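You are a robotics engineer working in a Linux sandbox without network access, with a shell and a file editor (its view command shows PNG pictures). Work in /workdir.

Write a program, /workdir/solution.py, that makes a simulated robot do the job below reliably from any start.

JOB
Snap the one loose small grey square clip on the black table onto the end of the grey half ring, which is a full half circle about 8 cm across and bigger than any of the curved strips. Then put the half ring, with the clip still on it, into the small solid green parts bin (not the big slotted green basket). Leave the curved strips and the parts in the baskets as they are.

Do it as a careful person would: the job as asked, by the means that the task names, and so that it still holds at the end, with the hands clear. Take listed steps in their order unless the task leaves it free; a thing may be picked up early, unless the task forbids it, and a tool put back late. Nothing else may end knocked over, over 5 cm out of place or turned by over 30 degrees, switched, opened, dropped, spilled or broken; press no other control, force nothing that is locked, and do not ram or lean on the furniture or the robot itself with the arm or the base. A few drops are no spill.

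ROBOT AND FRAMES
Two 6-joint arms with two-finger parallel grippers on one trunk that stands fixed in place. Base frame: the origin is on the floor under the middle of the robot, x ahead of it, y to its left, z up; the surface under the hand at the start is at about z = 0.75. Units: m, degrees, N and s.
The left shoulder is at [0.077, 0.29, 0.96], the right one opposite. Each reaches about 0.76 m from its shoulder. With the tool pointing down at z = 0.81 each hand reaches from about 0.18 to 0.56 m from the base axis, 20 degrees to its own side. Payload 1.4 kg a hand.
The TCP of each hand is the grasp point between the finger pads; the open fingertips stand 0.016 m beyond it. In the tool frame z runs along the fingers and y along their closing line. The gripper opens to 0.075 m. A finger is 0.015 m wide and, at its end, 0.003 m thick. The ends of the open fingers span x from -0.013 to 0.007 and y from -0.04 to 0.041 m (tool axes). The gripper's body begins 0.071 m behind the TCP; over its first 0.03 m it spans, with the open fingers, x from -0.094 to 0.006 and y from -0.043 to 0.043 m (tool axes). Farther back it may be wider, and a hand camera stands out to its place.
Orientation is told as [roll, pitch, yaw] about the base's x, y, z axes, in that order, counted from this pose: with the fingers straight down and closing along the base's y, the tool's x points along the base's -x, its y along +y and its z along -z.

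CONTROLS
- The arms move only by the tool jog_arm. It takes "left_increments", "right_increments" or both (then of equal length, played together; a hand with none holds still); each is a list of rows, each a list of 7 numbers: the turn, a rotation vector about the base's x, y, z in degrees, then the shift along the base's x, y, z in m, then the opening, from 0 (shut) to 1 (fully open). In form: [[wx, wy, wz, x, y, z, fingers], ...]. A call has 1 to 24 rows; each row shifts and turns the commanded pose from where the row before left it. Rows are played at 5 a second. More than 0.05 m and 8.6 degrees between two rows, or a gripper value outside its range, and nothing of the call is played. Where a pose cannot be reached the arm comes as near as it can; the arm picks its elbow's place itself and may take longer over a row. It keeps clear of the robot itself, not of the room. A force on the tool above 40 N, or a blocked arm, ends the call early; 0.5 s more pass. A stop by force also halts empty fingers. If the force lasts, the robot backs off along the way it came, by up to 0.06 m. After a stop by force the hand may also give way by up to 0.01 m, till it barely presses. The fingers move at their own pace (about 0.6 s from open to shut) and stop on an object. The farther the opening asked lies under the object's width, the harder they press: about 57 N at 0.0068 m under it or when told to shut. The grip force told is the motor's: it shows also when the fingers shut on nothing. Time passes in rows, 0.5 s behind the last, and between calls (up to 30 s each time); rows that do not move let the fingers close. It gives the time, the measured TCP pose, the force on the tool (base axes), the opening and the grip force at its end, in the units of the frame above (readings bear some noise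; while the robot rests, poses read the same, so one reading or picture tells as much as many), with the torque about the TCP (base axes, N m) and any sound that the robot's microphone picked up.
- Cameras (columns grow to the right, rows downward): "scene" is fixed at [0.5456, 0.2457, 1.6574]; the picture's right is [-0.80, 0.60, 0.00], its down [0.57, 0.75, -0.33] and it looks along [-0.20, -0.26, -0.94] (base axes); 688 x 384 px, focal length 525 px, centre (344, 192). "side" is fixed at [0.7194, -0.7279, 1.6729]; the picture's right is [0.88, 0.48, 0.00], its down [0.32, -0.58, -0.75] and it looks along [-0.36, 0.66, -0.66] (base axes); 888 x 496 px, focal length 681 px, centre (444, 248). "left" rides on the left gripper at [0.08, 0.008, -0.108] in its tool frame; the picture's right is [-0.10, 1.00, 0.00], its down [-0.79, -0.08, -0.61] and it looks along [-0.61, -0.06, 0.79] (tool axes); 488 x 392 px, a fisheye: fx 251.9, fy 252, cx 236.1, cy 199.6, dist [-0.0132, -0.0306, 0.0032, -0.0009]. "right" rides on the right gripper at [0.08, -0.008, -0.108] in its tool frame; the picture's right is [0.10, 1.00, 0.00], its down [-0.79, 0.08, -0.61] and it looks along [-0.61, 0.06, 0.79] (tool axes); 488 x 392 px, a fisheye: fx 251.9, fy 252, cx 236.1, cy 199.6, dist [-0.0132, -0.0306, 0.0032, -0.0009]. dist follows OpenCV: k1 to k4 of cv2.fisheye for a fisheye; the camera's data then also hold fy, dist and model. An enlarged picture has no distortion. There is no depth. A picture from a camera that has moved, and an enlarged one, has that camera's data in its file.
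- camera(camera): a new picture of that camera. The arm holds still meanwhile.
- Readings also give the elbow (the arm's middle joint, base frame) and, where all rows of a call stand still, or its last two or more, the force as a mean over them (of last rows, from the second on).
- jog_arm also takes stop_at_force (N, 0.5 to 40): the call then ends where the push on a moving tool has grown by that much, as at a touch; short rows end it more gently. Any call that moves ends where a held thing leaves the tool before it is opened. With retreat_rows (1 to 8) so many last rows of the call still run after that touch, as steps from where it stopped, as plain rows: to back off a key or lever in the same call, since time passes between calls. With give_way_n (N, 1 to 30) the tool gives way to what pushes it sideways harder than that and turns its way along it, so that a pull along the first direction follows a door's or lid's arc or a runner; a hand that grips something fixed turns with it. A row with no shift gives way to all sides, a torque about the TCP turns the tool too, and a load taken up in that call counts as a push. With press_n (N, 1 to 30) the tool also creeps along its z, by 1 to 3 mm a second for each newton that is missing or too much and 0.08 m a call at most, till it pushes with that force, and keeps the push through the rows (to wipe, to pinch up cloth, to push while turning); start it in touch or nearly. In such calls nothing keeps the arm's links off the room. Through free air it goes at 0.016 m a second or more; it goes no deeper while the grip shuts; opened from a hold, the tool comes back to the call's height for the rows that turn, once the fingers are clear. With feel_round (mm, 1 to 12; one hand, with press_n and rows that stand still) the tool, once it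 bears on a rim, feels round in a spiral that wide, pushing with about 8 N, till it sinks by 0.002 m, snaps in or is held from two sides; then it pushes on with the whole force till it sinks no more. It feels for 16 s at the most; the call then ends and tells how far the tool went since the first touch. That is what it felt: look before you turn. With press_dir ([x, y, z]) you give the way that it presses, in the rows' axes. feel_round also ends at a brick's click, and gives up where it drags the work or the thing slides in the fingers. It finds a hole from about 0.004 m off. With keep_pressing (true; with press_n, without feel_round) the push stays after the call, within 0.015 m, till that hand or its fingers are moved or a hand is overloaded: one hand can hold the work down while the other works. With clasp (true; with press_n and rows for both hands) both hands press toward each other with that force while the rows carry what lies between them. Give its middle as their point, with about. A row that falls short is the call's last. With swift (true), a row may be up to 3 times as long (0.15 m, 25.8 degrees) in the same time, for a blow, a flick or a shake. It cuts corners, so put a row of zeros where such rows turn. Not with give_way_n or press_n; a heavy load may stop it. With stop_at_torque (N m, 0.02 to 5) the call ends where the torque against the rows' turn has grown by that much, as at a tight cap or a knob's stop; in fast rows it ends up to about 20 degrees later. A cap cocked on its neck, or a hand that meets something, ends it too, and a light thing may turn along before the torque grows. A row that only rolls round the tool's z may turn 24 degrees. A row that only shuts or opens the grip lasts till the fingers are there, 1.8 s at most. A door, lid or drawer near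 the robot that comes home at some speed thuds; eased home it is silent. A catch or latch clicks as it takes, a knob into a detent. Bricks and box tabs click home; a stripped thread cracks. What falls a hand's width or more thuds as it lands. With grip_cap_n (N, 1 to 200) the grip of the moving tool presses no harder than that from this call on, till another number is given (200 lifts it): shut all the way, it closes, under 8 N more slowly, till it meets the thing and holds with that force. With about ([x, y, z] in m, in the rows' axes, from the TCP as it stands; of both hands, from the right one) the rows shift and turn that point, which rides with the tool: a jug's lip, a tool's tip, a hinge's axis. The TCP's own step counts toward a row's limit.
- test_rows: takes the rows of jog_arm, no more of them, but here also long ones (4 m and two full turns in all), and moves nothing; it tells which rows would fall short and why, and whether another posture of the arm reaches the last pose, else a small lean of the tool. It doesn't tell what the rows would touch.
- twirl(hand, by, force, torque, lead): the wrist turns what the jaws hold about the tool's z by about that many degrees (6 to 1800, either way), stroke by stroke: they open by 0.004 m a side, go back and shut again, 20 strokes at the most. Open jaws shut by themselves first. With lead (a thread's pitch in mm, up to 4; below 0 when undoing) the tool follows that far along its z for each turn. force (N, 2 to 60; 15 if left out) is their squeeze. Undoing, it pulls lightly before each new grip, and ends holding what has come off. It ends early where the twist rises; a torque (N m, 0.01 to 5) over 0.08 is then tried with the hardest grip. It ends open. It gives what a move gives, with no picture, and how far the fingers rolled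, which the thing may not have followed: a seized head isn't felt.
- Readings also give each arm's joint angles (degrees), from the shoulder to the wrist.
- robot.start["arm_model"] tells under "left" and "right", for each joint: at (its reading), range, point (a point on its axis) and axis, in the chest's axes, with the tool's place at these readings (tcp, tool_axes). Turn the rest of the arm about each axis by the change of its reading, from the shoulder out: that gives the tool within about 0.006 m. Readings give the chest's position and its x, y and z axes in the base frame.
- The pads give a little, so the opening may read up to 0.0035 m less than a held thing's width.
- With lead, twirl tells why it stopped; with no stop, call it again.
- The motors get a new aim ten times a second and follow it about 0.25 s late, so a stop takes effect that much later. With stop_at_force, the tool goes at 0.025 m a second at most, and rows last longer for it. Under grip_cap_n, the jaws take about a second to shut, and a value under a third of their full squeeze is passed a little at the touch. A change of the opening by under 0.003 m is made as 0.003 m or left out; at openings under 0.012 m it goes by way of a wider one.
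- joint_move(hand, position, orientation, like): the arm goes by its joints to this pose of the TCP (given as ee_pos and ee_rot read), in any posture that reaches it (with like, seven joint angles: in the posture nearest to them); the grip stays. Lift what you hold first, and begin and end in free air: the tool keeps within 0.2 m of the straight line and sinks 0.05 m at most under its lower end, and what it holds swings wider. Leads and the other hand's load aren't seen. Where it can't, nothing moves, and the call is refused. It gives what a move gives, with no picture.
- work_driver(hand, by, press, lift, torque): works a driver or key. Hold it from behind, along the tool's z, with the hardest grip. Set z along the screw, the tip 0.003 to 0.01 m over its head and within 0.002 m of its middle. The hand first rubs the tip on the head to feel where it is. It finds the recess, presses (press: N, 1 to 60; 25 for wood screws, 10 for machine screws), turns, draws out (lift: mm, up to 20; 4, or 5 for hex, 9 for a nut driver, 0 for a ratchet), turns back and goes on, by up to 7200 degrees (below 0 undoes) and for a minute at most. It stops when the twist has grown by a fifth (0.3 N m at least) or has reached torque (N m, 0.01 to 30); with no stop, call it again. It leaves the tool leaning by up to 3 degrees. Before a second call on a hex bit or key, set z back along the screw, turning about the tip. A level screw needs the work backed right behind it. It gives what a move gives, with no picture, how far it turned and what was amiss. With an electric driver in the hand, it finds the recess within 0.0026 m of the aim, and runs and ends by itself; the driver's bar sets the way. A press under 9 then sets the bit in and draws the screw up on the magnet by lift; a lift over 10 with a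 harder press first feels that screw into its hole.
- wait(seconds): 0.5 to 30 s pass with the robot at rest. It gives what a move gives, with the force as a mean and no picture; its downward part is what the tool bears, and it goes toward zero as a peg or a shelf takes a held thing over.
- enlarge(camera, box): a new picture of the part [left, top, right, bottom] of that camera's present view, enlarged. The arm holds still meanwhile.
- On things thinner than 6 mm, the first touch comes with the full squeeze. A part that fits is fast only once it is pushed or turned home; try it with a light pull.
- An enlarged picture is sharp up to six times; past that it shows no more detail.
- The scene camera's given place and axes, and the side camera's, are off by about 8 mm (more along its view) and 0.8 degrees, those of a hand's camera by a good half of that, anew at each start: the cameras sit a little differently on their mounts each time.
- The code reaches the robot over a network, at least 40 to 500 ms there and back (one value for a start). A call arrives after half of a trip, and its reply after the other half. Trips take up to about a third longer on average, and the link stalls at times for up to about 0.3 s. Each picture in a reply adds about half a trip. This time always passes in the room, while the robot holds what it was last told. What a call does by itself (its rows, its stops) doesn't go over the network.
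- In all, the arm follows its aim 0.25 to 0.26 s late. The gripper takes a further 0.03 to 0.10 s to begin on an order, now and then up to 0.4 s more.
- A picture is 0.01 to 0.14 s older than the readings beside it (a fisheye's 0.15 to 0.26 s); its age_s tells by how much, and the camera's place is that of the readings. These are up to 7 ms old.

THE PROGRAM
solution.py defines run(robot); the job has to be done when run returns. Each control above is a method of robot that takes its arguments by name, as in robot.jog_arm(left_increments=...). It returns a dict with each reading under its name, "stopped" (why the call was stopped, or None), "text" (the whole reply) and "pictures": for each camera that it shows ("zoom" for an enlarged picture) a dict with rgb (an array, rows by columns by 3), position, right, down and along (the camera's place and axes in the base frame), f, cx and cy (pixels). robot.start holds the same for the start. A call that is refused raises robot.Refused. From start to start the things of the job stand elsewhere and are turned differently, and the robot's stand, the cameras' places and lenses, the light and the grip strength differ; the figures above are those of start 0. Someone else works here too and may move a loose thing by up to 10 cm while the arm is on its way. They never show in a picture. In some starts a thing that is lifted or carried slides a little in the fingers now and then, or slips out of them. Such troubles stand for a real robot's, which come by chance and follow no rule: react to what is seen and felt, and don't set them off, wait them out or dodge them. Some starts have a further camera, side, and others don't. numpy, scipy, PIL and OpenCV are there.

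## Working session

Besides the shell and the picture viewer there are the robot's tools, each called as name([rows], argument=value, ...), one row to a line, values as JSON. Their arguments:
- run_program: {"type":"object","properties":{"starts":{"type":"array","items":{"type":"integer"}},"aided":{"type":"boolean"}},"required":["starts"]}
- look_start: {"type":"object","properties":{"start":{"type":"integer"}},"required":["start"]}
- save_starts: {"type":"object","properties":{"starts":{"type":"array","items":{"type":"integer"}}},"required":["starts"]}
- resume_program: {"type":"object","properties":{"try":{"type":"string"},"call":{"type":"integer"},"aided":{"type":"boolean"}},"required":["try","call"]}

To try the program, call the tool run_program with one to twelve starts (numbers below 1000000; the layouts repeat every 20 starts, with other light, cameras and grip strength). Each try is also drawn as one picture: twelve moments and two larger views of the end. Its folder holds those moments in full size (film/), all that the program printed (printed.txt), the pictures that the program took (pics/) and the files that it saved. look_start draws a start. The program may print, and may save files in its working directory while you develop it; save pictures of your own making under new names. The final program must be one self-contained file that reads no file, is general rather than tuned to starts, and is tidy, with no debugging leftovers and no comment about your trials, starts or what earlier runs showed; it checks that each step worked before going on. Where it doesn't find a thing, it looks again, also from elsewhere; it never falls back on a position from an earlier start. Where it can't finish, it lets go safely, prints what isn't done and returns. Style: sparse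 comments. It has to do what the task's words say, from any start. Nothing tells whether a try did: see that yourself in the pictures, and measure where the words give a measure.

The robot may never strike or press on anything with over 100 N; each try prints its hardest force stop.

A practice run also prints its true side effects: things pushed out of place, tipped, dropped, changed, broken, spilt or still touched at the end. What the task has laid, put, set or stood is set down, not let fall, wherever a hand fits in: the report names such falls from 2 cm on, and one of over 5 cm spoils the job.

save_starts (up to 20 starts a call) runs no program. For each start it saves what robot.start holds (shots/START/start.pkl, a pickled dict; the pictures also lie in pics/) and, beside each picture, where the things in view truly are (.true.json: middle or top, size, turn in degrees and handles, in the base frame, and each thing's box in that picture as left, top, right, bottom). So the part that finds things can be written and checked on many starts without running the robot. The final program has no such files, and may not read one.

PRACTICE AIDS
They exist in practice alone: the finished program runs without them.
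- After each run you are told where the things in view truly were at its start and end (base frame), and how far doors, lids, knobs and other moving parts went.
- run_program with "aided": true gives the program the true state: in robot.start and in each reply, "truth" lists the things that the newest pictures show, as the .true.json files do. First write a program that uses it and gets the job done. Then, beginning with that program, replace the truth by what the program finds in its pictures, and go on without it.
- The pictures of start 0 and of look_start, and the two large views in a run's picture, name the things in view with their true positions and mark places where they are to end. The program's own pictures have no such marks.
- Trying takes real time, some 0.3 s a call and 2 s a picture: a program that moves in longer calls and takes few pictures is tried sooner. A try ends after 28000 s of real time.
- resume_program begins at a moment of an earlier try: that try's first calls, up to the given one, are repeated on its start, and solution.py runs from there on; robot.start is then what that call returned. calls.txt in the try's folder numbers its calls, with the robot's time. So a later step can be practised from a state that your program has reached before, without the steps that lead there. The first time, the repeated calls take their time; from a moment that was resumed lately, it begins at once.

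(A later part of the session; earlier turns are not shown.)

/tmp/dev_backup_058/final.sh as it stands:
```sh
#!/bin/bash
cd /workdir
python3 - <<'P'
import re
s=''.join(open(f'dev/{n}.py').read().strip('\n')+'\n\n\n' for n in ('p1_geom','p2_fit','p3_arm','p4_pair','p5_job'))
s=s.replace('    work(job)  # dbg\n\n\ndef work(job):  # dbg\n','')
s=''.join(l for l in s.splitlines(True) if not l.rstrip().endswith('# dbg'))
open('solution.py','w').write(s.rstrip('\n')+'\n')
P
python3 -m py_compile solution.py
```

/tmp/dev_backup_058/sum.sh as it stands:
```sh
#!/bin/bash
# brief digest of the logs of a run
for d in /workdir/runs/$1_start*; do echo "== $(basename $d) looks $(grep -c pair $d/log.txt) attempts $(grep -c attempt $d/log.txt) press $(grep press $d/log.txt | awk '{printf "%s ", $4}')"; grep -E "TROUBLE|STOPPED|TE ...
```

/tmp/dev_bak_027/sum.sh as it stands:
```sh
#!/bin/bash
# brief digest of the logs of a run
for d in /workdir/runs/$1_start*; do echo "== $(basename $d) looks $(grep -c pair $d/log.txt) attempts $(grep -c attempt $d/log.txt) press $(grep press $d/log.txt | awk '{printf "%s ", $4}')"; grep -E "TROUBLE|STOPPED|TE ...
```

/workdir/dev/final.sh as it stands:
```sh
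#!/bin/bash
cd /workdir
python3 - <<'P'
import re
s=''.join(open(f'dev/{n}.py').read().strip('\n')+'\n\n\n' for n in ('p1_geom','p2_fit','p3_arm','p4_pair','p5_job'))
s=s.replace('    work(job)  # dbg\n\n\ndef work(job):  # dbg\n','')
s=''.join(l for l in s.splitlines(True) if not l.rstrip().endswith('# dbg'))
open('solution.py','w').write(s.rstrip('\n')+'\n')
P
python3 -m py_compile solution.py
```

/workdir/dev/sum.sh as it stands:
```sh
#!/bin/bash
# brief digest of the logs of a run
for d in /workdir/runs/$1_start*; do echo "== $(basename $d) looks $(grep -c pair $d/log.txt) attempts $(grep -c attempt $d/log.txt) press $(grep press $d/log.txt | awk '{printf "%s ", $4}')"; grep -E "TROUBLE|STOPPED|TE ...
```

run_program(starts=[23,27,28,30,32,34,36,37])

```text
start 23: the program ran to its end; ended at 290 s after 245 calls; force stops 0; side effects: none; picture: runs/059_start23/film.png
truly, at the start (base frame, m): half ring middle [0.402, -0.025, 0.754], turned -103.0 degrees; green spare bin middle [0.512, 0.147, 0.787], turned -13.0 degrees; grey clip middle [0.377, -0.17, 0.752], turned -90.0 degrees; counter key middle [0.429, -0.29, 0.808], slid to -0.0 (shut 0.0, open 0.006); tally counter middle [0.425, -0.29, 0.773], turned -90.0 degrees; reset knob middle [0.427, -0.319, 0.78], turned to -0.0 degrees (shut 0.0, open 360.0)
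truly, at the end (base frame, m): half ring middle [0.584, 0.111, 0.759], turned 99.0 degrees; green spare bin middle [0.587, 0.128, 0.787], turned -13.0 degrees; counter key middle [0.429, -0.29, 0.808], slid to -0.0 (shut 0.0, open 0.006); tally counter middle [0.425, -0.29, 0.773], turned -90.0 degrees; reset knob middle [0.427, -0.319, 0.78], turned to -0.0 degrees (shut 0.0, open 360.0); parts scale tare button middle [0.414, -0.523, 0.769], slid to -0.0 (shut 0.0, open 0.002); parts scale middle [0.5, -0.468, 0.759], turned -90.0 degrees; grey clip middle [0.59, 0.149, 0.762], turned 81.0 degrees; small screwdriver middle [0.666, -0.235, 0.757], turned -140.0 degrees
truly, parts that move: counter key slides from 0 (shut) to 6 (open) mm: -0 at the start, -0 to -0 on the way, -0 at the end; reset knob turns from 0 (shut) to 360 (open) degrees: -0 at the start, -0 to -0 on the way, -0 at the end; parts scale tare button slides from 0 (shut) to 2 (open) mm: -0 at the start, -0 to -0 on the way, -0 at the end
FAULT ('clip', 'line_up')
Trying again: the clip slipped out of the fingers.
Done: the half ring lies in the bin with the clip on its end.

start 27: the program ran to its end; ended at 397 s after 298 calls; force stops 0; side effects: none; picture: runs/059_start27/film.png
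truly, at the start (base frame, m): half ring middle [0.452, -0.075, 0.754], turned -103.0 degrees; green spare bin middle [0.539, 0.219, 0.787], turned 53.0 degrees; grey clip middle [0.427, -0.22, 0.752], turned -90.0 degrees; counter key middle [0.479, -0.34, 0.808], slid to -0.0 (shut 0.0, open 0.006); tally counter middle [0.475, -0.34, 0.773], turned -90.0 degrees; reset knob middle [0.477, -0.369, 0.78], turned to -0.0 degrees (shut 0.0, open 360.0)
truly, at the end (base frame, m): half ring middle [0.531, 0.218, 0.759], turned 46.0 degrees; green spare bin middle [0.539, 0.219, 0.787], turned 53.0 degrees; counter key middle [0.479, -0.34, 0.808], slid to -0.0 (shut 0.0, open 0.006); tally counter middle [0.475, -0.34, 0.773], turned -90.0 degrees; reset knob middle [0.477, -0.369, 0.78], turned to -0.0 degrees (shut 0.0, open 360.0); grey clip middle [0.564, 0.237, 0.762], turned 42.0 degrees; parts scale tare button middle [0.464, -0.573, 0.769], slid to -0.0 (shut 0.0, open 0.002); parts scale middle [0.55, -0.518, 0.759], turned -90.0 degrees
truly, parts that move: counter key slides from 0 (shut) to 6 (open) mm: -0 at the start, -0 to -0 on the way, -0 at the end; reset knob turns from 0 (shut) to 360 (open) degrees: -0 at the start, -0 to -0 on the way, -0 at the end; parts scale tare button slides from 0 (shut) to 2 (open) mm: -0 at the start, -0 to -0 on the way, -0 at the end
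FAULT ('ring', 'line_up')
Trying again: the ring slipped out of the fingers.
Done: the half ring lies in the bin with the clip on its end.

start 28: the program ran to its end; ended at 269 s after 212 calls; force stops 0; side effects: none; picture: runs/059_start28/film.png
truly, at the start (base frame, m): half ring middle [0.402, -0.025, 0.754], turned -103.0 degrees; green spare bin middle [0.502, 0.174, 0.787], turned 162.0 degrees; grey clip middle [0.377, -0.17, 0.752], turned -90.0 degrees; counter key middle [0.429, -0.29, 0.808], slid to -0.0 (shut 0.0, open 0.006); tally counter middle [0.425, -0.29, 0.773], turned -90.0 degrees; reset knob middle [0.427, -0.319, 0.78], turned to -0.0 degrees (shut 0.0, open 360.0)
truly, at the end (base frame, m): half ring middle [0.531, 0.261, 0.759], turned 99.0 degrees; green spare bin middle [0.544, 0.26, 0.787], turned 162.0 degrees; counter key middle [0.429, -0.29, 0.808], slid to -0.0 (shut 0.0, open 0.006); tally counter middle [0.425, -0.29, 0.773], turned -90.0 degrees; reset knob middle [0.427, -0.319, 0.78], turned to -0.0 degrees (shut 0.0, open 360.0); grey clip middle [0.536, 0.299, 0.762], turned 89.0 degrees; parts scale tare button middle [0.414, -0.523, 0.769], slid to -0.0 (shut 0.0, open 0.002); parts scale middle [0.5, -0.468, 0.759], turned -90.0 degrees; small screwdriver middle [0.666, -0.235, 0.757], turned -140.0 degrees
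truly, parts that move: counter key slides from 0 (shut) to 6 (open) mm: -0 at the start, -0 to -0 on the way, -0 at the end; reset knob turns from 0 (shut) to 360 (open) degrees: -0 at the start, -0 to -0 on the way, -0 at the end; parts scale tare button slides from 0 (shut) to 2 (open) mm: -0 at the start, -0 to -0 on the way, -0 at the end
FAULT ('clip', 'line_up')
Trying again: the clip slipped out of the fingers.
Done: the half ring lies in the bin with the clip on its end.

start 30: the program ran to its end; ended at 288 s after 186 calls; force stops 0; side effects: none; picture: runs/059_start30/film.png
truly, at the start (base frame, m): half ring middle [0.402, -0.025, 0.754], turned -103.0 degrees; green spare bin middle [0.492, 0.285, 0.787], turned 97.0 degrees; grey clip middle [0.377, -0.17, 0.752], turned -90.0 degrees; counter key middle [0.429, -0.29, 0.808], slid to -0.0 (shut 0.0, open 0.006); tally counter middle [0.425, -0.29, 0.773], turned -90.0 degrees; reset knob middle [0.427, -0.319, 0.78], turned to -0.0 degrees (shut 0.0, open 360.0)
truly, at the end (base frame, m): half ring middle [0.481, 0.301, 0.759], turned 33.0 degrees; green spare bin middle [0.492, 0.285, 0.787], turned 97.0 degrees; counter key middle [0.429, -0.29, 0.808], slid to -0.0 (shut 0.0, open 0.006); tally counter middle [0.425, -0.29, 0.773], turned -90.0 degrees; reset knob middle [0.427, -0.319, 0.78], turned to -0.0 degrees (shut 0.0, open 360.0); grey clip middle [0.517, 0.311, 0.762], turned 30.0 degrees; parts scale tare button middle [0.414, -0.523, 0.769], slid to -0.0 (shut 0.0, open 0.002); parts scale middle [0.5, -0.468, 0.759], turned -90.0 degrees; small screwdriver middle [0.666, -0.235, 0.757], turned -140.0 degrees
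truly, parts that move: counter key slides from 0 (shut) to 6 (open) mm: -0 at the start, -0 to -0 on the way, -0 at the end; reset knob turns from 0 (shut) to 360 (open) degrees: -0 at the start, -0 to -0 on the way, -0 at the end; parts scale tare button slides from 0 (shut) to 2 (open) mm: -0 at the start, -0 to -0 on the way, -0 at the end
FAULT ('clip', 'join')
Trying again: the clip slipped out of the fingers.
Done: the half ring lies in the bin with the clip on its end.

start 32: the program ran to its end; ended at 218 s after 192 calls; force stops 0; side effects: none; picture: runs/059_start32/film.png
truly, at the start (base frame, m): half ring middle [0.402, 0.025, 0.754], turned -103.0 degrees; green spare bin middle [0.554, 0.233, 0.787], turned -114.0 degrees; grey clip middle [0.377, -0.12, 0.752], turned -90.0 degrees; counter key middle [0.429, -0.24, 0.808], slid to -0.0 (shut 0.0, open 0.006); tally counter middle [0.425, -0.24, 0.773], turned -90.0 degrees; reset knob middle [0.427, -0.269, 0.78], turned to -0.0 degrees (shut 0.0, open 360.0)
truly, at the end (base frame, m): half ring middle [0.544, 0.23, 0.759], turned 61.0 degrees; green spare bin middle [0.554, 0.233, 0.787], turned -114.0 degrees; counter key middle [0.429, -0.24, 0.808], slid to -0.0 (shut 0.0, open 0.006); reset knob middle [0.427, -0.269, 0.78], turned to -0.0 degrees (shut 0.0, open 360.0); tally counter middle [0.425, -0.24, 0.773], turned -90.0 degrees; parts scale tare button middle [0.414, -0.473, 0.769], slid to -0.0 (shut 0.0, open 0.002); parts scale middle [0.5, -0.418, 0.759], turned -90.0 degrees; grey clip middle [0.571, 0.257, 0.762], turned 51.0 degrees; small screwdriver middle [0.666, -0.185, 0.757], turned -140.0 degrees
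truly, parts that move: counter key slides from 0 (shut) to 6 (open) mm: -0 at the start, -0 to -0 on the way, -0 at the end; reset knob turns from 0 (shut) to 360 (open) degrees: -0 at the start, -0 to -0 on the way, -0 at the end; parts scale tare button slides from 0 (shut) to 2 (open) mm: -0 at the start, -0 to -0 on the way, -0 at the end
FAULT ('ring', 'join')
Trying again: the ring slipped out of the fingers.
Done: the half ring lies in the bin with the clip on its end.

start 34: the program ran to its end; ended at 189 s after 136 calls; force stops 0; side effects: none; picture: runs/059_start34/film.png
truly, at the start (base frame, m): half ring middle [0.452, -0.025, 0.754], turned -103.0 degrees; green spare bin middle [0.522, 0.203, 0.787], turned -129.0 degrees; grey clip middle [0.427, -0.17, 0.752], turned -90.0 degrees; counter key middle [0.479, -0.29, 0.808], slid to -0.0 (shut 0.0, open 0.006); tally counter middle [0.475, -0.29, 0.773], turned -90.0 degrees; reset knob middle [0.477, -0.319, 0.78], turned to -0.0 degrees (shut 0.0, open 360.0)
truly, at the end (base frame, m): half ring middle [0.522, 0.225, 0.759], turned -12.0 degrees; green spare bin middle [0.522, 0.203, 0.787], turned -129.0 degrees; counter key middle [0.479, -0.29, 0.808], slid to -0.0 (shut 0.0, open 0.006); tally counter middle [0.475, -0.29, 0.773], turned -90.0 degrees; reset knob middle [0.477, -0.319, 0.78], turned to -0.0 degrees (shut 0.0, open 360.0); grey clip middle [0.556, 0.207, 0.762], turned -13.0 degrees; parts scale tare button middle [0.464, -0.523, 0.769], slid to -0.0 (shut 0.0, open 0.002); parts scale middle [0.55, -0.468, 0.759], turned -90.0 degrees
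truly, parts that move: counter key slides from 0 (shut) to 6 (open) mm: -0 at the start, -0 to -0 on the way, -0 at the end; reset knob turns from 0 (shut) to 360 (open) degrees: -0 at the start, -0 to -0 on the way, -0 at the end; parts scale tare button slides from 0 (shut) to 2 (open) mm: -0 at the start, -0 to -0 on the way, -0 at the end
FAULT ('ring', 'over')
Trying again: the ring slipped out of the fingers.
Done: the half ring lies in the bin with the clip on its end.

start 36: the program ran to its end; ended at 255 s after 216 calls; force stops 0; side effects: none; picture: runs/059_start36/film.png
truly, at the start (base frame, m): half ring middle [0.402, -0.025, 0.754], turned -103.0 degrees; green spare bin middle [0.55, 0.247, 0.787], turned 106.0 degrees; parts scale tare button middle [0.414, -0.523, 0.769], slid to -0.0 (shut 0.0, open 0.002); counter key middle [0.429, -0.29, 0.808], slid to -0.0 (shut 0.0, open 0.006); reset knob middle [0.427, -0.319, 0.78], turned to -0.0 degrees (shut 0.0, open 360.0); tally counter middle [0.425, -0.29, 0.773], turned -90.0 degrees; parts scale middle [0.5, -0.468, 0.759], turned -90.0 degrees; grey clip middle [0.377, -0.17, 0.752], turned -90.0 degrees
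truly, at the end (base frame, m): half ring middle [0.538, 0.255, 0.759], turned 48.0 degrees; green spare bin middle [0.55, 0.247, 0.787], turned 106.0 degrees; counter key middle [0.429, -0.29, 0.808], slid to -0.0 (shut 0.0, open 0.006); tally counter middle [0.425, -0.29, 0.773], turned -90.0 degrees; reset knob middle [0.427, -0.319, 0.78], turned to -0.0 degrees (shut 0.0, open 360.0); grey clip middle [0.571, 0.275, 0.762], turned 41.0 degrees; parts scale tare button middle [0.414, -0.523, 0.769], slid to -0.0 (shut 0.0, open 0.002); parts scale middle [0.5, -0.468, 0.759], turned -90.0 degrees; small screwdriver middle [0.666, -0.235, 0.757], turned -140.0 degrees
truly, parts that move: parts scale tare button slides from 0 (shut) to 2 (open) mm: -0 at the start, -0 to -0 on the way, -0 at the end; counter key slides from 0 (shut) to 6 (open) mm: -0 at the start, -0 to -0 on the way, -0 at the end; reset knob turns from 0 (shut) to 360 (open) degrees: -0 at the start, -0 to -0 on the way, -0 at the end
FAULT ('ring', 'deliver')
Trying again: the ring slipped out of the fingers.
Done: the half ring lies in the bin with the clip on its end.

start 37: the program ran to its end; ended at 395 s after 281 calls; force stops 0; side effects: none; picture: runs/059_start37/film.png
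truly, at the start (base frame, m): half ring middle [0.402, -0.075, 0.754], turned -103.0 degrees; green spare bin middle [0.536, 0.187, 0.787], turned 30.0 degrees; grey clip middle [0.377, -0.22, 0.752], turned -90.0 degrees; counter key middle [0.429, -0.34, 0.808], slid to -0.0 (shut 0.0, open 0.006); tally counter middle [0.425, -0.34, 0.773], turned -90.0 degrees; reset knob middle [0.427, -0.369, 0.78], turned to -0.0 degrees (shut 0.0, open 360.0)
truly, at the end (base frame, m): half ring middle [0.533, 0.192, 0.759], turned 27.0 degrees; green spare bin middle [0.536, 0.187, 0.787], turned 30.0 degrees; counter key middle [0.429, -0.34, 0.808], slid to -0.0 (shut 0.0, open 0.006); tally counter middle [0.425, -0.34, 0.773], turned -90.0 degrees; reset knob middle [0.427, -0.369, 0.78], turned to -0.0 degrees (shut 0.0, open 360.0); grey clip middle [0.57, 0.199, 0.762], turned 24.0 degrees; parts scale middle [0.5, -0.518, 0.759], turned -90.0 degrees; parts scale tare button middle [0.414, -0.573, 0.769], slid to -0.0 (shut 0.0, open 0.002); small screwdriver middle [0.666, -0.285, 0.757], turned -140.0 degrees
truly, parts that move: counter key slides from 0 (shut) to 6 (open) mm: -0 at the start, -0 to -0 on the way, -0 at the end; reset knob turns from 0 (shut) to 360 (open) degrees: -0 at the start, -0 to -0 on the way, -0 at the end; parts scale tare button slides from 0 (shut) to 2 (open) mm: -0 at the start, -0 to -0 on the way, -0 at the end
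FAULT ('ring', 'line_up')
Trying again: the ring slipped out of the fingers.
Done: the half ring lies in the bin with the clip on its end.
```

```bash
cd /workdir; dev/sum.sh 059 130; dev/final.sh; wc -l solution.py; awk 'length>120' solution.py; grep -n -i "dbg\|fault\|truth\|pickle\|open(" solution.py; grep -n "#" solution.py; sed -n 1,40p solution.py
```

```text
== 059_start23 looks 21 attempts 2 press 16 
[92 120] TROUBLE injected: lose clip [ 0.34 -0.04  0.83]
[97 130] TROUBLE the clip slipped out of the fingers
[217 258] TEXT left hand out of reach, approached as far as the arm can: row 22 (row 22: the arm can't take that pose from this po
== 059_start27 looks 11 attempts 1 press 16 
[87 127] TROUBLE injected: lose ring [0.26 0.04 0.84]
[92 138] TROUBLE the ring slipped out of the fingers
== 059_start28 looks 16 attempts 2 press 16 
[86 113] TROUBLE injected: lose clip [ 0.34 -0.04  0.83]
[91 124] TROUBLE the clip slipped out of the fingers
== 059_start30 looks 9 attempts 1 press 16 
[83 132] TROUBLE injected: lose clip [ 0.37 -0.17  0.78]
[85 139] TROUBLE the clip slipped out of the fingers
== 059_start32 looks 9 attempts 1 press 16 
[85 99] TROUBLE injected: lose ring [0.29 0.14 0.88]
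[87 106] TROUBLE the ring slipped out of the fingers
== 059_start34 looks 9 attempts 1 press 16 
[119 161] TROUBLE injected: lose ring [0.51 0.2  0.88]
[122 168] TROUBLE the ring slipped out of the fingers
== 059_start36 looks 10 attempts 1 press 16 
[147 167] TROUBLE injected: lose ring [0.3  0.01 0.82]
[150 173] TROUBLE the ring slipped out of the fingers
== 059_start37 looks 9 attempts 1 press 16 
[133 188] TROUBLE injected: lose ring [0.26 0.04 0.84]
[138 200] TROUBLE the ring slipped out of the fingers
1470 solution.py
14:RNG = np.random.default_rng(0)
25:# ---------------------------------------------------------------- geometry
86:# ---------------------------------------------------------------- shapes
240:# ---------------------------------------------------------------- fitting shapes to pictures
408:# ---------------------------------------------------------------- spotting things on the table
512:# ---------------------------------------------------------------- the arms
551:            # The pads give, so a thin part may still be there when the fingers read shut.
762:# ---------------------------------------------------------------- both parts in the hands
859:        # Face down, the clip shows the ring's camera too little of itself to judge by.
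973:# ---------------------------------------------------------------- the things
1142:# ---------------------------------------------------------------- the job
"""Snap the grey clip onto the half ring and lay the two in the small green bin."""
import contextlib
import itertools
import re

import cv2
import numpy as np
from scipy.spatial.transform import Rotation

MM = 1e-3
TABLE = 0.75
EX, EY, EZ = np.eye(3)
DOWN = np.diag([-1.0, 1.0, -1.0])
RNG = np.random.default_rng(0)


class Trouble(Exception):
    """A step did not work out."""


class Lost(Trouble):
    """Only beginning anew can help."""


# ---------------------------------------------------------------- geometry

def rot(w):
    return cv2.Rodrigues(np.asarray(w, float))[0]


def turn(axis, degrees):
    return rot(np.asarray(axis) * np.radians(degrees))


def rotvec(R):
    return Rotation.from_matrix(R).as_rotvec()


def frame(R=np.eye(3), p=(0, 0, 0)):
    T = np.eye(4)
```

run_program(starts=[80,81,82,83,84,85,86,87,88,89,90,91])

```text
start 80: the program ran to its end; ended at 236 s after 184 calls; force stops 0; side effects: none; picture: runs/060_start80/film.png
truly, at the start (base frame, m): half ring middle [0.402, -0.025, 0.754], turned -103.0 degrees; green spare bin middle [0.527, 0.166, 0.787], turned -178.0 degrees; grey clip middle [0.377, -0.17, 0.752], turned -90.0 degrees; counter key middle [0.429, -0.29, 0.808], slid to -0.0 (shut 0.0, open 0.006); tally counter middle [0.425, -0.29, 0.773], turned -90.0 degrees; reset knob middle [0.427, -0.319, 0.78], turned to -0.0 degrees (shut 0.0, open 360.0)
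truly, at the end (base frame, m): half ring middle [0.518, 0.156, 0.759], turned 112.0 degrees; green spare bin middle [0.527, 0.166, 0.787], turned -178.0 degrees; counter key middle [0.429, -0.29, 0.808], slid to -0.0 (shut 0.0, open 0.006); tally counter middle [0.425, -0.29, 0.773], turned -90.0 degrees; reset knob middle [0.427, -0.319, 0.78], turned to -0.0 degrees (shut 0.0, open 360.0); grey clip middle [0.515, 0.193, 0.762], turned 96.0 degrees; parts scale tare button middle [0.414, -0.523, 0.769], slid to -0.0 (shut 0.0, open 0.002); parts scale middle [0.5, -0.468, 0.759], turned -90.0 degrees; small screwdriver middle [0.666, -0.235, 0.757], turned -140.0 degrees
truly, parts that move: counter key slides from 0 (shut) to 6 (open) mm: -0 at the start, -0 to -0 on the way, -0 at the end; reset knob turns from 0 (shut) to 360 (open) degrees: -0 at the start, -0 to -0 on the way, -0 at the end; parts scale tare button slides from 0 (shut) to 2 (open) mm: -0 at the start, -0 to -0 on the way, -0 at the end
Done: the half ring lies in the bin with the clip on its end.

start 81: the program ran to its end; ended at 185 s after 142 calls; force stops 0; side effects: none; picture: runs/060_start81/film.png
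truly, at the start (base frame, m): half ring middle [0.402, 0.025, 0.754], turned -103.0 degrees; green spare bin middle [0.489, 0.311, 0.787], turned 112.0 degrees; grey clip middle [0.377, -0.12, 0.752], turned -90.0 degrees; counter key middle [0.429, -0.24, 0.808], slid to -0.0 (shut 0.0, open 0.006); tally counter middle [0.425, -0.24, 0.773], turned -90.0 degrees; reset knob middle [0.427, -0.269, 0.78], turned to -0.0 degrees (shut 0.0, open 360.0)
truly, at the end (base frame, m): half ring middle [0.475, 0.323, 0.759], turned 49.0 degrees; green spare bin middle [0.489, 0.311, 0.787], turned 112.0 degrees; counter key middle [0.429, -0.24, 0.808], slid to -0.0 (shut 0.0, open 0.006); reset knob middle [0.427, -0.269, 0.78], turned to -0.0 degrees (shut 0.0, open 360.0); tally counter middle [0.425, -0.24, 0.773], turned -90.0 degrees; grey clip middle [0.507, 0.343, 0.762], turned 46.0 degrees; parts scale tare button middle [0.414, -0.473, 0.769], slid to -0.0 (shut 0.0, open 0.002); parts scale middle [0.5, -0.418, 0.759], turned -90.0 degrees; small screwdriver middle [0.666, -0.185, 0.757], turned -140.0 degrees
truly, parts that move: counter key slides from 0 (shut) to 6 (open) mm: -0 at the start, -0 to -0 on the way, -0 at the end; reset knob turns from 0 (shut) to 360 (open) degrees: -0 at the start, -0 to -0 on the way, -0 at the end; parts scale tare button slides from 0 (shut) to 2 (open) mm: -0 at the start, -0 to -0 on the way, -0 at the end
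Done: the half ring lies in the bin with the clip on its end.

start 82: the program ran to its end; ended at 197 s after 159 calls; force stops 0; side effects: none; picture: runs/060_start82/film.png
truly, at the start (base frame, m): half ring middle [0.452, 0.025, 0.754], turned -103.0 degrees; green spare bin middle [0.566, 0.245, 0.787], turned -112.0 degrees; grey clip middle [0.427, -0.12, 0.752], turned -90.0 degrees; counter key middle [0.479, -0.24, 0.808], slid to -0.0 (shut 0.0, open 0.006); tally counter middle [0.475, -0.24, 0.773], turned -90.0 degrees; reset knob middle [0.477, -0.269, 0.78], turned to -0.0 degrees (shut 0.0, open 360.0)
truly, at the end (base frame, m): half ring middle [0.56, 0.268, 0.759], turned 9.0 degrees; green spare bin middle [0.566, 0.245, 0.787], turned -112.0 degrees; counter key middle [0.479, -0.24, 0.808], slid to -0.0 (shut 0.0, open 0.006); reset knob middle [0.477, -0.269, 0.78], turned to -0.0 degrees (shut 0.0, open 360.0); tally counter middle [0.475, -0.24, 0.773], turned -90.0 degrees; parts scale tare button middle [0.464, -0.473, 0.769], slid to -0.0 (shut 0.0, open 0.002); grey clip middle [0.597, 0.263, 0.762], turned 10.0 degrees; parts scale middle [0.55, -0.418, 0.759], turned -90.0 degrees
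truly, parts that move: counter key slides from 0 (shut) to 6 (open) mm: -0 at the start, -0 to -0 on the way, -0 at the end; reset knob turns from 0 (shut) to 360 (open) degrees: -0 at the start, -0 to -0 on the way, -0 at the end; parts scale tare button slides from 0 (shut) to 2 (open) mm: -0 at the start, -0 to -0 on the way, -0 at the end
Done: the half ring lies in the bin with the clip on its end.

start 83: the program ran to its end; ended at 206 s after 161 calls; force stops 0; side effects: none; picture: runs/060_start83/film.png
truly, at the start (base frame, m): half ring middle [0.402, -0.025, 0.754], turned -103.0 degrees; green spare bin middle [0.512, 0.147, 0.787], turned -13.0 degrees; grey clip middle [0.377, -0.17, 0.752], turned -90.0 degrees; counter key middle [0.429, -0.29, 0.808], slid to -0.0 (shut 0.0, open 0.006); tally counter middle [0.425, -0.29, 0.773], turned -90.0 degrees; reset knob middle [0.427, -0.319, 0.78], turned to -0.0 degrees (shut 0.0, open 360.0); parts scale middle [0.5, -0.468, 0.759], turned -90.0 degrees; parts scale tare button middle [0.414, -0.523, 0.769], slid to -0.0 (shut 0.0, open 0.002)
truly, at the end (base frame, m): half ring middle [0.499, 0.132, 0.759], turned 100.0 degrees; green spare bin middle [0.512, 0.147, 0.787], turned -13.0 degrees; counter key middle [0.429, -0.29, 0.808], slid to -0.0 (shut 0.0, open 0.006); tally counter middle [0.425, -0.29, 0.773], turned -90.0 degrees; reset knob middle [0.427, -0.319, 0.78], turned to -0.0 degrees (shut 0.0, open 360.0); grey clip middle [0.503, 0.17, 0.762], turned 96.0 degrees; parts scale tare button middle [0.414, -0.523, 0.769], slid to -0.0 (shut 0.0, open 0.002); parts scale middle [0.5, -0.468, 0.759], turned -90.0 degrees; small screwdriver middle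 [0.666, -0.235, 0.757], turned -140.0 degrees
truly, parts that move: counter key slides from 0 (shut) to 6 (open) mm: -0 at the start, -0 to -0 on the way, -0 at the end; reset knob turns from 0 (shut) to 360 (open) degrees: -0 at the start, -0 to -0 on the way, -0 at the end; parts scale tare button slides from 0 (shut) to 2 (open) mm: -0 at the start, -0 to -0 on the way, -0 at the end
Done: the half ring lies in the bin with the clip on its end.

start 84: the program ran to its end; ended at 199 s after 185 calls; force stops 0; side effects: none; picture: runs/060_start84/film.png
truly, at the start (base frame, m): half ring middle [0.402, -0.025, 0.754], turned -103.0 degrees; green spare bin middle [0.544, 0.214, 0.787], turned 130.0 degrees; grey clip middle [0.377, -0.17, 0.752], turned -90.0 degrees; counter key middle [0.429, -0.29, 0.808], slid to -0.0 (shut 0.0, open 0.006); tally counter middle [0.425, -0.29, 0.773], turned -90.0 degrees; reset knob middle [0.427, -0.319, 0.78], turned to -0.0 degrees (shut 0.0, open 360.0)
truly, at the end (base frame, m): half ring middle [0.534, 0.224, 0.759], turned 69.0 degrees; green spare bin middle [0.544, 0.214, 0.787], turned 130.0 degrees; counter key middle [0.429, -0.29, 0.808], slid to -0.0 (shut 0.0, open 0.006); tally counter middle [0.425, -0.29, 0.773], turned -90.0 degrees; reset knob middle [0.427, -0.319, 0.78], turned to -0.0 degrees (shut 0.0, open 360.0); grey clip middle [0.557, 0.255, 0.762], turned 60.0 degrees; parts scale tare button middle [0.414, -0.523, 0.769], slid to -0.0 (shut 0.0, open 0.002); parts scale middle [0.5, -0.468, 0.759], turned -90.0 degrees; small screwdriver middle [0.666, -0.235, 0.757], turned -140.0 degrees
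truly, parts that move: counter key slides from 0 (shut) to 6 (open) mm: -0 at the start, -0 to -0 on the way, -0 at the end; reset knob turns from 0 (shut) to 360 (open) degrees: -0 at the start, -0 to -0 on the way, -0 at the end; parts scale tare button slides from 0 (shut) to 2 (open) mm: -0 at the start, -0 to -0 on the way, -0 at the end
Done: the half ring lies in the bin with the clip on its end.

start 85: the program ran to its end; ended at 229 s after 173 calls; force stops 0; side effects: none; picture: runs/060_start85/film.png
truly, at the start (base frame, m): half ring middle [0.402, -0.025, 0.754], turned -103.0 degrees; green spare bin middle [0.575, 0.211, 0.787], turned -93.0 degrees; grey clip middle [0.377, -0.17, 0.752], turned -90.0 degrees; counter key middle [0.429, -0.29, 0.808], slid to -0.0 (shut 0.0, open 0.006); tally counter middle [0.425, -0.29, 0.773], turned -90.0 degrees; reset knob middle [0.427, -0.319, 0.78], turned to -0.0 degrees (shut 0.0, open 360.0)
truly, at the end (base frame, m): half ring middle [0.568, 0.229, 0.759], turned 34.0 degrees; green spare bin middle [0.575, 0.211, 0.787], turned -93.0 degrees; counter key middle [0.429, -0.29, 0.808], slid to -0.0 (shut 0.0, open 0.006); tally counter middle [0.425, -0.29, 0.773], turned -90.0 degrees; reset knob middle [0.427, -0.319, 0.78], turned to -0.0 degrees (shut 0.0, open 360.0); parts scale tare button middle [0.414, -0.523, 0.769], slid to -0.0 (shut 0.0, open 0.002); parts scale middle [0.5, -0.468, 0.759], turned -90.0 degrees; grey clip middle [0.604, 0.24, 0.762], turned 28.0 degrees; small screwdriver middle [0.666, -0.235, 0.757], turned -140.0 degrees
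truly, parts that move: counter key slides from 0 (shut) to 6 (open) mm: -0 at the start, -0 to -0 on the way, -0 at the end; reset knob turns from 0 (shut) to 360 (open) degrees: -0 at the start, -0 to -0 on the way, -0 at the end; parts scale tare button slides from 0 (shut) to 2 (open) mm: -0 at the start, -0 to -0 on the way, -0 at the end
Done: the half ring lies in the bin with the clip on its end.

start 86: the program ran to its end; ended at 216 s after 190 calls; force stops 0; side effects: none; picture: runs/060_start86/film.png
truly, at the start (base frame, m): half ring middle [0.402, -0.025, 0.754], turned -103.0 degrees; green spare bin middle [0.476, 0.268, 0.787], turned -62.0 degrees; grey clip middle [0.377, -0.17, 0.752], turned -90.0 degrees; counter key middle [0.429, -0.29, 0.808], slid to -0.0 (shut 0.0, open 0.006); tally counter middle [0.425, -0.29, 0.773], turned -90.0 degrees; reset knob middle [0.427, -0.319, 0.78], turned to -0.0 degrees (shut 0.0, open 360.0)
truly, at the end (base frame, m): half ring middle [0.485, 0.28, 0.759], turned -29.0 degrees; green spare bin middle [0.476, 0.268, 0.787], turned -62.0 degrees; counter key middle [0.429, -0.29, 0.808], slid to -0.0 (shut 0.0, open 0.006); tally counter middle [0.425, -0.29, 0.773], turned -90.0 degrees; reset knob middle [0.427, -0.319, 0.78], turned to -0.0 degrees (shut 0.0, open 360.0); grey clip middle [0.512, 0.253, 0.762], turned -38.0 degrees; parts scale tare button middle [0.414, -0.523, 0.769], slid to -0.0 (shut 0.0, open 0.002); parts scale middle [0.5, -0.468, 0.759], turned -90.0 degrees; small screwdriver middle [0.666, -0.235, 0.757], turned -140.0 degrees
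truly, parts that move: counter key slides from 0 (shut) to 6 (open) mm: -0 at the start, -0 to -0 on the way, -0 at the end; reset knob turns from 0 (shut) to 360 (open) degrees: -0 at the start, -0 to -0 on the way, -0 at the end; parts scale tare button slides from 0 (shut) to 2 (open) mm: -0 at the start, -0 to -0 on the way, -0 at the end
Done: the half ring lies in the bin with the clip on its end.

start 87: the program ran to its end; ended at 234 s after 171 calls; force stops 0; side effects: none; picture: runs/060_start87/film.png
truly, at the start (base frame, m): half ring middle [0.452, -0.075, 0.754], turned -103.0 degrees; green spare bin middle [0.539, 0.219, 0.787], turned 53.0 degrees; grey clip middle [0.427, -0.22, 0.752], turned -90.0 degrees; counter key middle [0.479, -0.34, 0.808], slid to -0.0 (shut 0.0, open 0.006); tally counter middle [0.475, -0.34, 0.773], turned -90.0 degrees; reset knob middle [0.477, -0.369, 0.78], turned to -0.0 degrees (shut 0.0, open 360.0)
truly, at the end (base frame, m): half ring middle [0.529, 0.217, 0.759], turned 57.0 degrees; green spare bin middle [0.539, 0.219, 0.787], turned 53.0 degrees; counter key middle [0.479, -0.34, 0.808], slid to -0.0 (shut 0.0, open 0.006); tally counter middle [0.475, -0.34, 0.773], turned -90.0 degrees; reset knob middle [0.477, -0.369, 0.78], turned to -0.0 degrees (shut 0.0, open 360.0); grey clip middle [0.558, 0.241, 0.762], turned 53.0 degrees; parts scale tare button middle [0.464, -0.573, 0.769], slid to -0.0 (shut 0.0, open 0.002); parts scale middle [0.55, -0.518, 0.759], turned -90.0 degrees
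truly, parts that move: counter key slides from 0 (shut) to 6 (open) mm: -0 at the start, -0 to -0 on the way, -0 at the end; reset knob turns from 0 (shut) to 360 (open) degrees: -0 at the start, -0 to -0 on the way, -0 at the end; parts scale tare button slides from 0 (shut) to 2 (open) mm: -0 at the start, -0 to -0 on the way, -0 at the end
Done: the half ring lies in the bin with the clip on its end.

start 88: the program ran to its end; ended at 209 s after 173 calls; force stops 0; side effects: none; picture: runs/060_start88/film.png
truly, at the start (base frame, m): half ring middle [0.402, -0.025, 0.754], turned -103.0 degrees; green spare bin middle [0.502, 0.174, 0.787], turned 162.0 degrees; grey clip middle [0.377, -0.17, 0.752], turned -90.0 degrees; counter key middle [0.429, -0.29, 0.808], slid to -0.0 (shut 0.0, open 0.006); tally counter middle [0.425, -0.29, 0.773], turned -90.0 degrees; reset knob middle [0.427, -0.319, 0.78], turned to -0.0 degrees (shut 0.0, open 360.0)
truly, at the end (base frame, m): half ring middle [0.494, 0.163, 0.759], turned 88.0 degrees; green spare bin middle [0.502, 0.174, 0.787], turned 162.0 degrees; counter key middle [0.429, -0.29, 0.808], slid to -0.0 (shut 0.0, open 0.006); tally counter middle [0.425, -0.29, 0.773], turned -90.0 degrees; reset knob middle [0.427, -0.319, 0.78], turned to -0.0 degrees (shut 0.0, open 360.0); grey clip middle [0.506, 0.199, 0.762], turned 80.0 degrees; parts scale tare button middle [0.414, -0.523, 0.769], slid to -0.0 (shut 0.0, open 0.002); parts scale middle [0.5, -0.468, 0.759], turned -90.0 degrees; small screwdriver middle [0.666, -0.235, 0.757], turned -140.0 degrees
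truly, parts that move: counter key slides from 0 (shut) to 6 (open) mm: -0 at the start, -0 to -0 on the way, -0 at the end; reset knob turns from 0 (shut) to 360 (open) degrees: -0 at the start, -0 to -0 on the way, -0 at the end; parts scale tare button slides from 0 (shut) to 2 (open) mm: -0 at the start, -0 to -0 on the way, -0 at the end
Done: the half ring lies in the bin with the clip on its end.

start 89: the program ran to its end; ended at 183 s after 140 calls; force stops 0; side effects: none; picture: runs/060_start89/film.png
truly, at the start (base frame, m): half ring middle [0.402, -0.025, 0.754], turned -103.0 degrees; green spare bin middle [0.505, 0.25, 0.787], turned -34.0 degrees; grey clip middle [0.377, -0.17, 0.752], turned -90.0 degrees; counter key middle [0.429, -0.29, 0.808], slid to -0.0 (shut 0.0, open 0.006); tally counter middle [0.425, -0.29, 0.773], turned -90.0 degrees; reset knob middle [0.427, -0.319, 0.78], turned to -0.0 degrees (shut 0.0, open 360.0)
truly, at the end (base frame, m): half ring middle [0.488, 0.246, 0.759], turned 83.0 degrees; green spare bin middle [0.505, 0.25, 0.787], turned -34.0 degrees; counter key middle [0.429, -0.29, 0.808], slid to -0.0 (shut 0.0, open 0.006); tally counter middle [0.425, -0.29, 0.773], turned -90.0 degrees; reset knob middle [0.427, -0.319, 0.78], turned to -0.0 degrees (shut 0.0, open 360.0); grey clip middle [0.502, 0.281, 0.762], turned 80.0 degrees; parts scale tare button middle [0.414, -0.523, 0.769], slid to -0.0 (shut 0.0, open 0.002); parts scale middle [0.5, -0.468, 0.759], turned -90.0 degrees; small screwdriver middle [0.666, -0.235, 0.757], turned -140.0 degrees
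truly, parts that move: counter key slides from 0 (shut) to 6 (open) mm: -0 at the start, -0 to -0 on the way, -0 at the end; reset knob turns from 0 (shut) to 360 (open) degrees: -0 at the start, -0 to -0 on the way, -0 at the end; parts scale tare button slides from 0 (shut) to 2 (open) mm: -0 at the start, -0 to -0 on the way, -0 at the end
Done: the half ring lies in the bin with the clip on its end.

start 90: the program ran to its end; ended at 230 s after 168 calls; force stops 0; side effects: none; picture: runs/060_start90/film.png
truly, at the start (base frame, m): half ring middle [0.402, -0.025, 0.754], turned -103.0 degrees; green spare bin middle [0.492, 0.285, 0.787], turned 97.0 degrees; parts scale tare button middle [0.414, -0.523, 0.769], slid to -0.0 (shut 0.0, open 0.002); counter key middle [0.429, -0.29, 0.808], slid to -0.0 (shut 0.0, open 0.006); reset knob middle [0.427, -0.319, 0.78], turned to -0.0 degrees (shut 0.0, open 360.0); tally counter middle [0.425, -0.29, 0.773], turned -90.0 degrees; parts scale middle [0.5, -0.468, 0.759], turned -90.0 degrees; grey clip middle [0.377, -0.17, 0.752], turned -90.0 degrees
truly, at the end (base frame, m): half ring middle [0.477, 0.275, 0.759], turned 103.0 degrees; green spare bin middle [0.492, 0.285, 0.787], turned 97.0 degrees; counter key middle [0.429, -0.29, 0.808], slid to -0.0 (shut 0.0, open 0.006); tally counter middle [0.425, -0.29, 0.773], turned -90.0 degrees; reset knob middle [0.427, -0.319, 0.78], turned to -0.0 degrees (shut 0.0, open 360.0); grey clip middle [0.48, 0.313, 0.762], turned 94.0 degrees; parts scale tare button middle [0.414, -0.523, 0.769], slid to -0.0 (shut 0.0, open 0.002); parts scale middle [0.5, -0.468, 0.759], turned -90.0 degrees; small screwdriver middle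 [0.666, -0.235, 0.757], turned -140.0 degrees
truly, parts that move: parts scale tare button slides from 0 (shut) to 2 (open) mm: -0 at the start, -0 to -0 on the way, -0 at the end; counter key slides from 0 (shut) to 6 (open) mm: -0 at the start, -0 to -0 on the way, -0 at the end; reset knob turns from 0 (shut) to 360 (open) degrees: -0 at the start, -0 to -0 on the way, -0 at the end
Done: the half ring lies in the bin with the clip on its end.

start 91: the program ran to its end; ended at 226 s after 152 calls; force stops 0; side effects: none; picture: runs/060_start91/film.png
truly, at the start (base frame, m): half ring middle [0.402, -0.075, 0.754], turned -103.0 degrees; green spare bin middle [0.548, 0.183, 0.787], turned 67.0 degrees; grey clip middle [0.377, -0.22, 0.752], turned -90.0 degrees; counter key middle [0.429, -0.34, 0.808], slid to -0.0 (shut 0.0, open 0.006); tally counter middle [0.425, -0.34, 0.773], turned -90.0 degrees; reset knob middle [0.427, -0.369, 0.78], turned to -0.0 degrees (shut 0.0, open 360.0)
truly, at the end (base frame, m): half ring middle [0.55, 0.204, 0.759], turned 14.0 degrees; green spare bin middle [0.548, 0.183, 0.787], turned 67.0 degrees; counter key middle [0.429, -0.34, 0.808], slid to -0.0 (shut 0.0, open 0.006); tally counter middle [0.425, -0.34, 0.773], turned -90.0 degrees; reset knob middle [0.427, -0.369, 0.78], turned to -0.0 degrees (shut 0.0, open 360.0); grey clip middle [0.588, 0.203, 0.762], turned 4.0 degrees; parts scale middle [0.5, -0.518, 0.759], turned -90.0 degrees; parts scale tare button middle [0.414, -0.573, 0.769], slid to -0.0 (shut 0.0, open 0.002); small screwdriver middle [0.666, -0.285, 0.757], turned -140.0 degrees
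truly, parts that move: counter key slides from 0 (shut) to 6 (open) mm: -0 at the start, -0 to -0 on the way, -0 at the end; reset knob turns from 0 (shut) to 360 (open) degrees: -0 at the start, -0 to -0 on the way, -0 at the end; parts scale tare button slides from 0 (shut) to 2 (open) mm: -0 at the start, -0 to -0 on the way, -0 at the end
Done: the half ring lies in the bin with the clip on its end.
```

```bash
cd /workdir; cat > dev/ends.py <<'P'
import sys, glob, re
from PIL import Image, ImageDraw
dirs=sorted(glob.glob(f'/workdir/runs/{sys.argv[1]}_start*'), key=lambda d:int(d.split('start')[1]))
S=300; M=Image.new('RGB',(4*S,S*((len(dirs)+3)//4)))
for i,d in enumerate(dirs):
    z=sorted(glob.glob(d+'/pics/*_zoom.png'))
    cands=[f for f in z[-4:]]
    im=Image.open(z[-3]).convert('RGB').resize((S,S), Image.LANCZOS)
    ImageDraw.Draw(im).text((4,4), d.split('_')[-1], fill=(255,255,0))
    M.paste(im,((i%4)*S,(i//4)*S))
M.save('/tmp/ends.png')
P
python3 dev/ends.py 060; ls runs/060_start80; tail -3 runs/060_start80/calls.txt; cat runs/060_start*/printed.txt | sort | uniq -c
```

```text
calls.txt
film
film.png
pics
printed.txt
solution.py
182 231.4 s jog_arm
183 232.4 s jog_arm
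184 235.6 s jog_arm
     12 Done: the half ring lies in the bin with the clip on its end.
```

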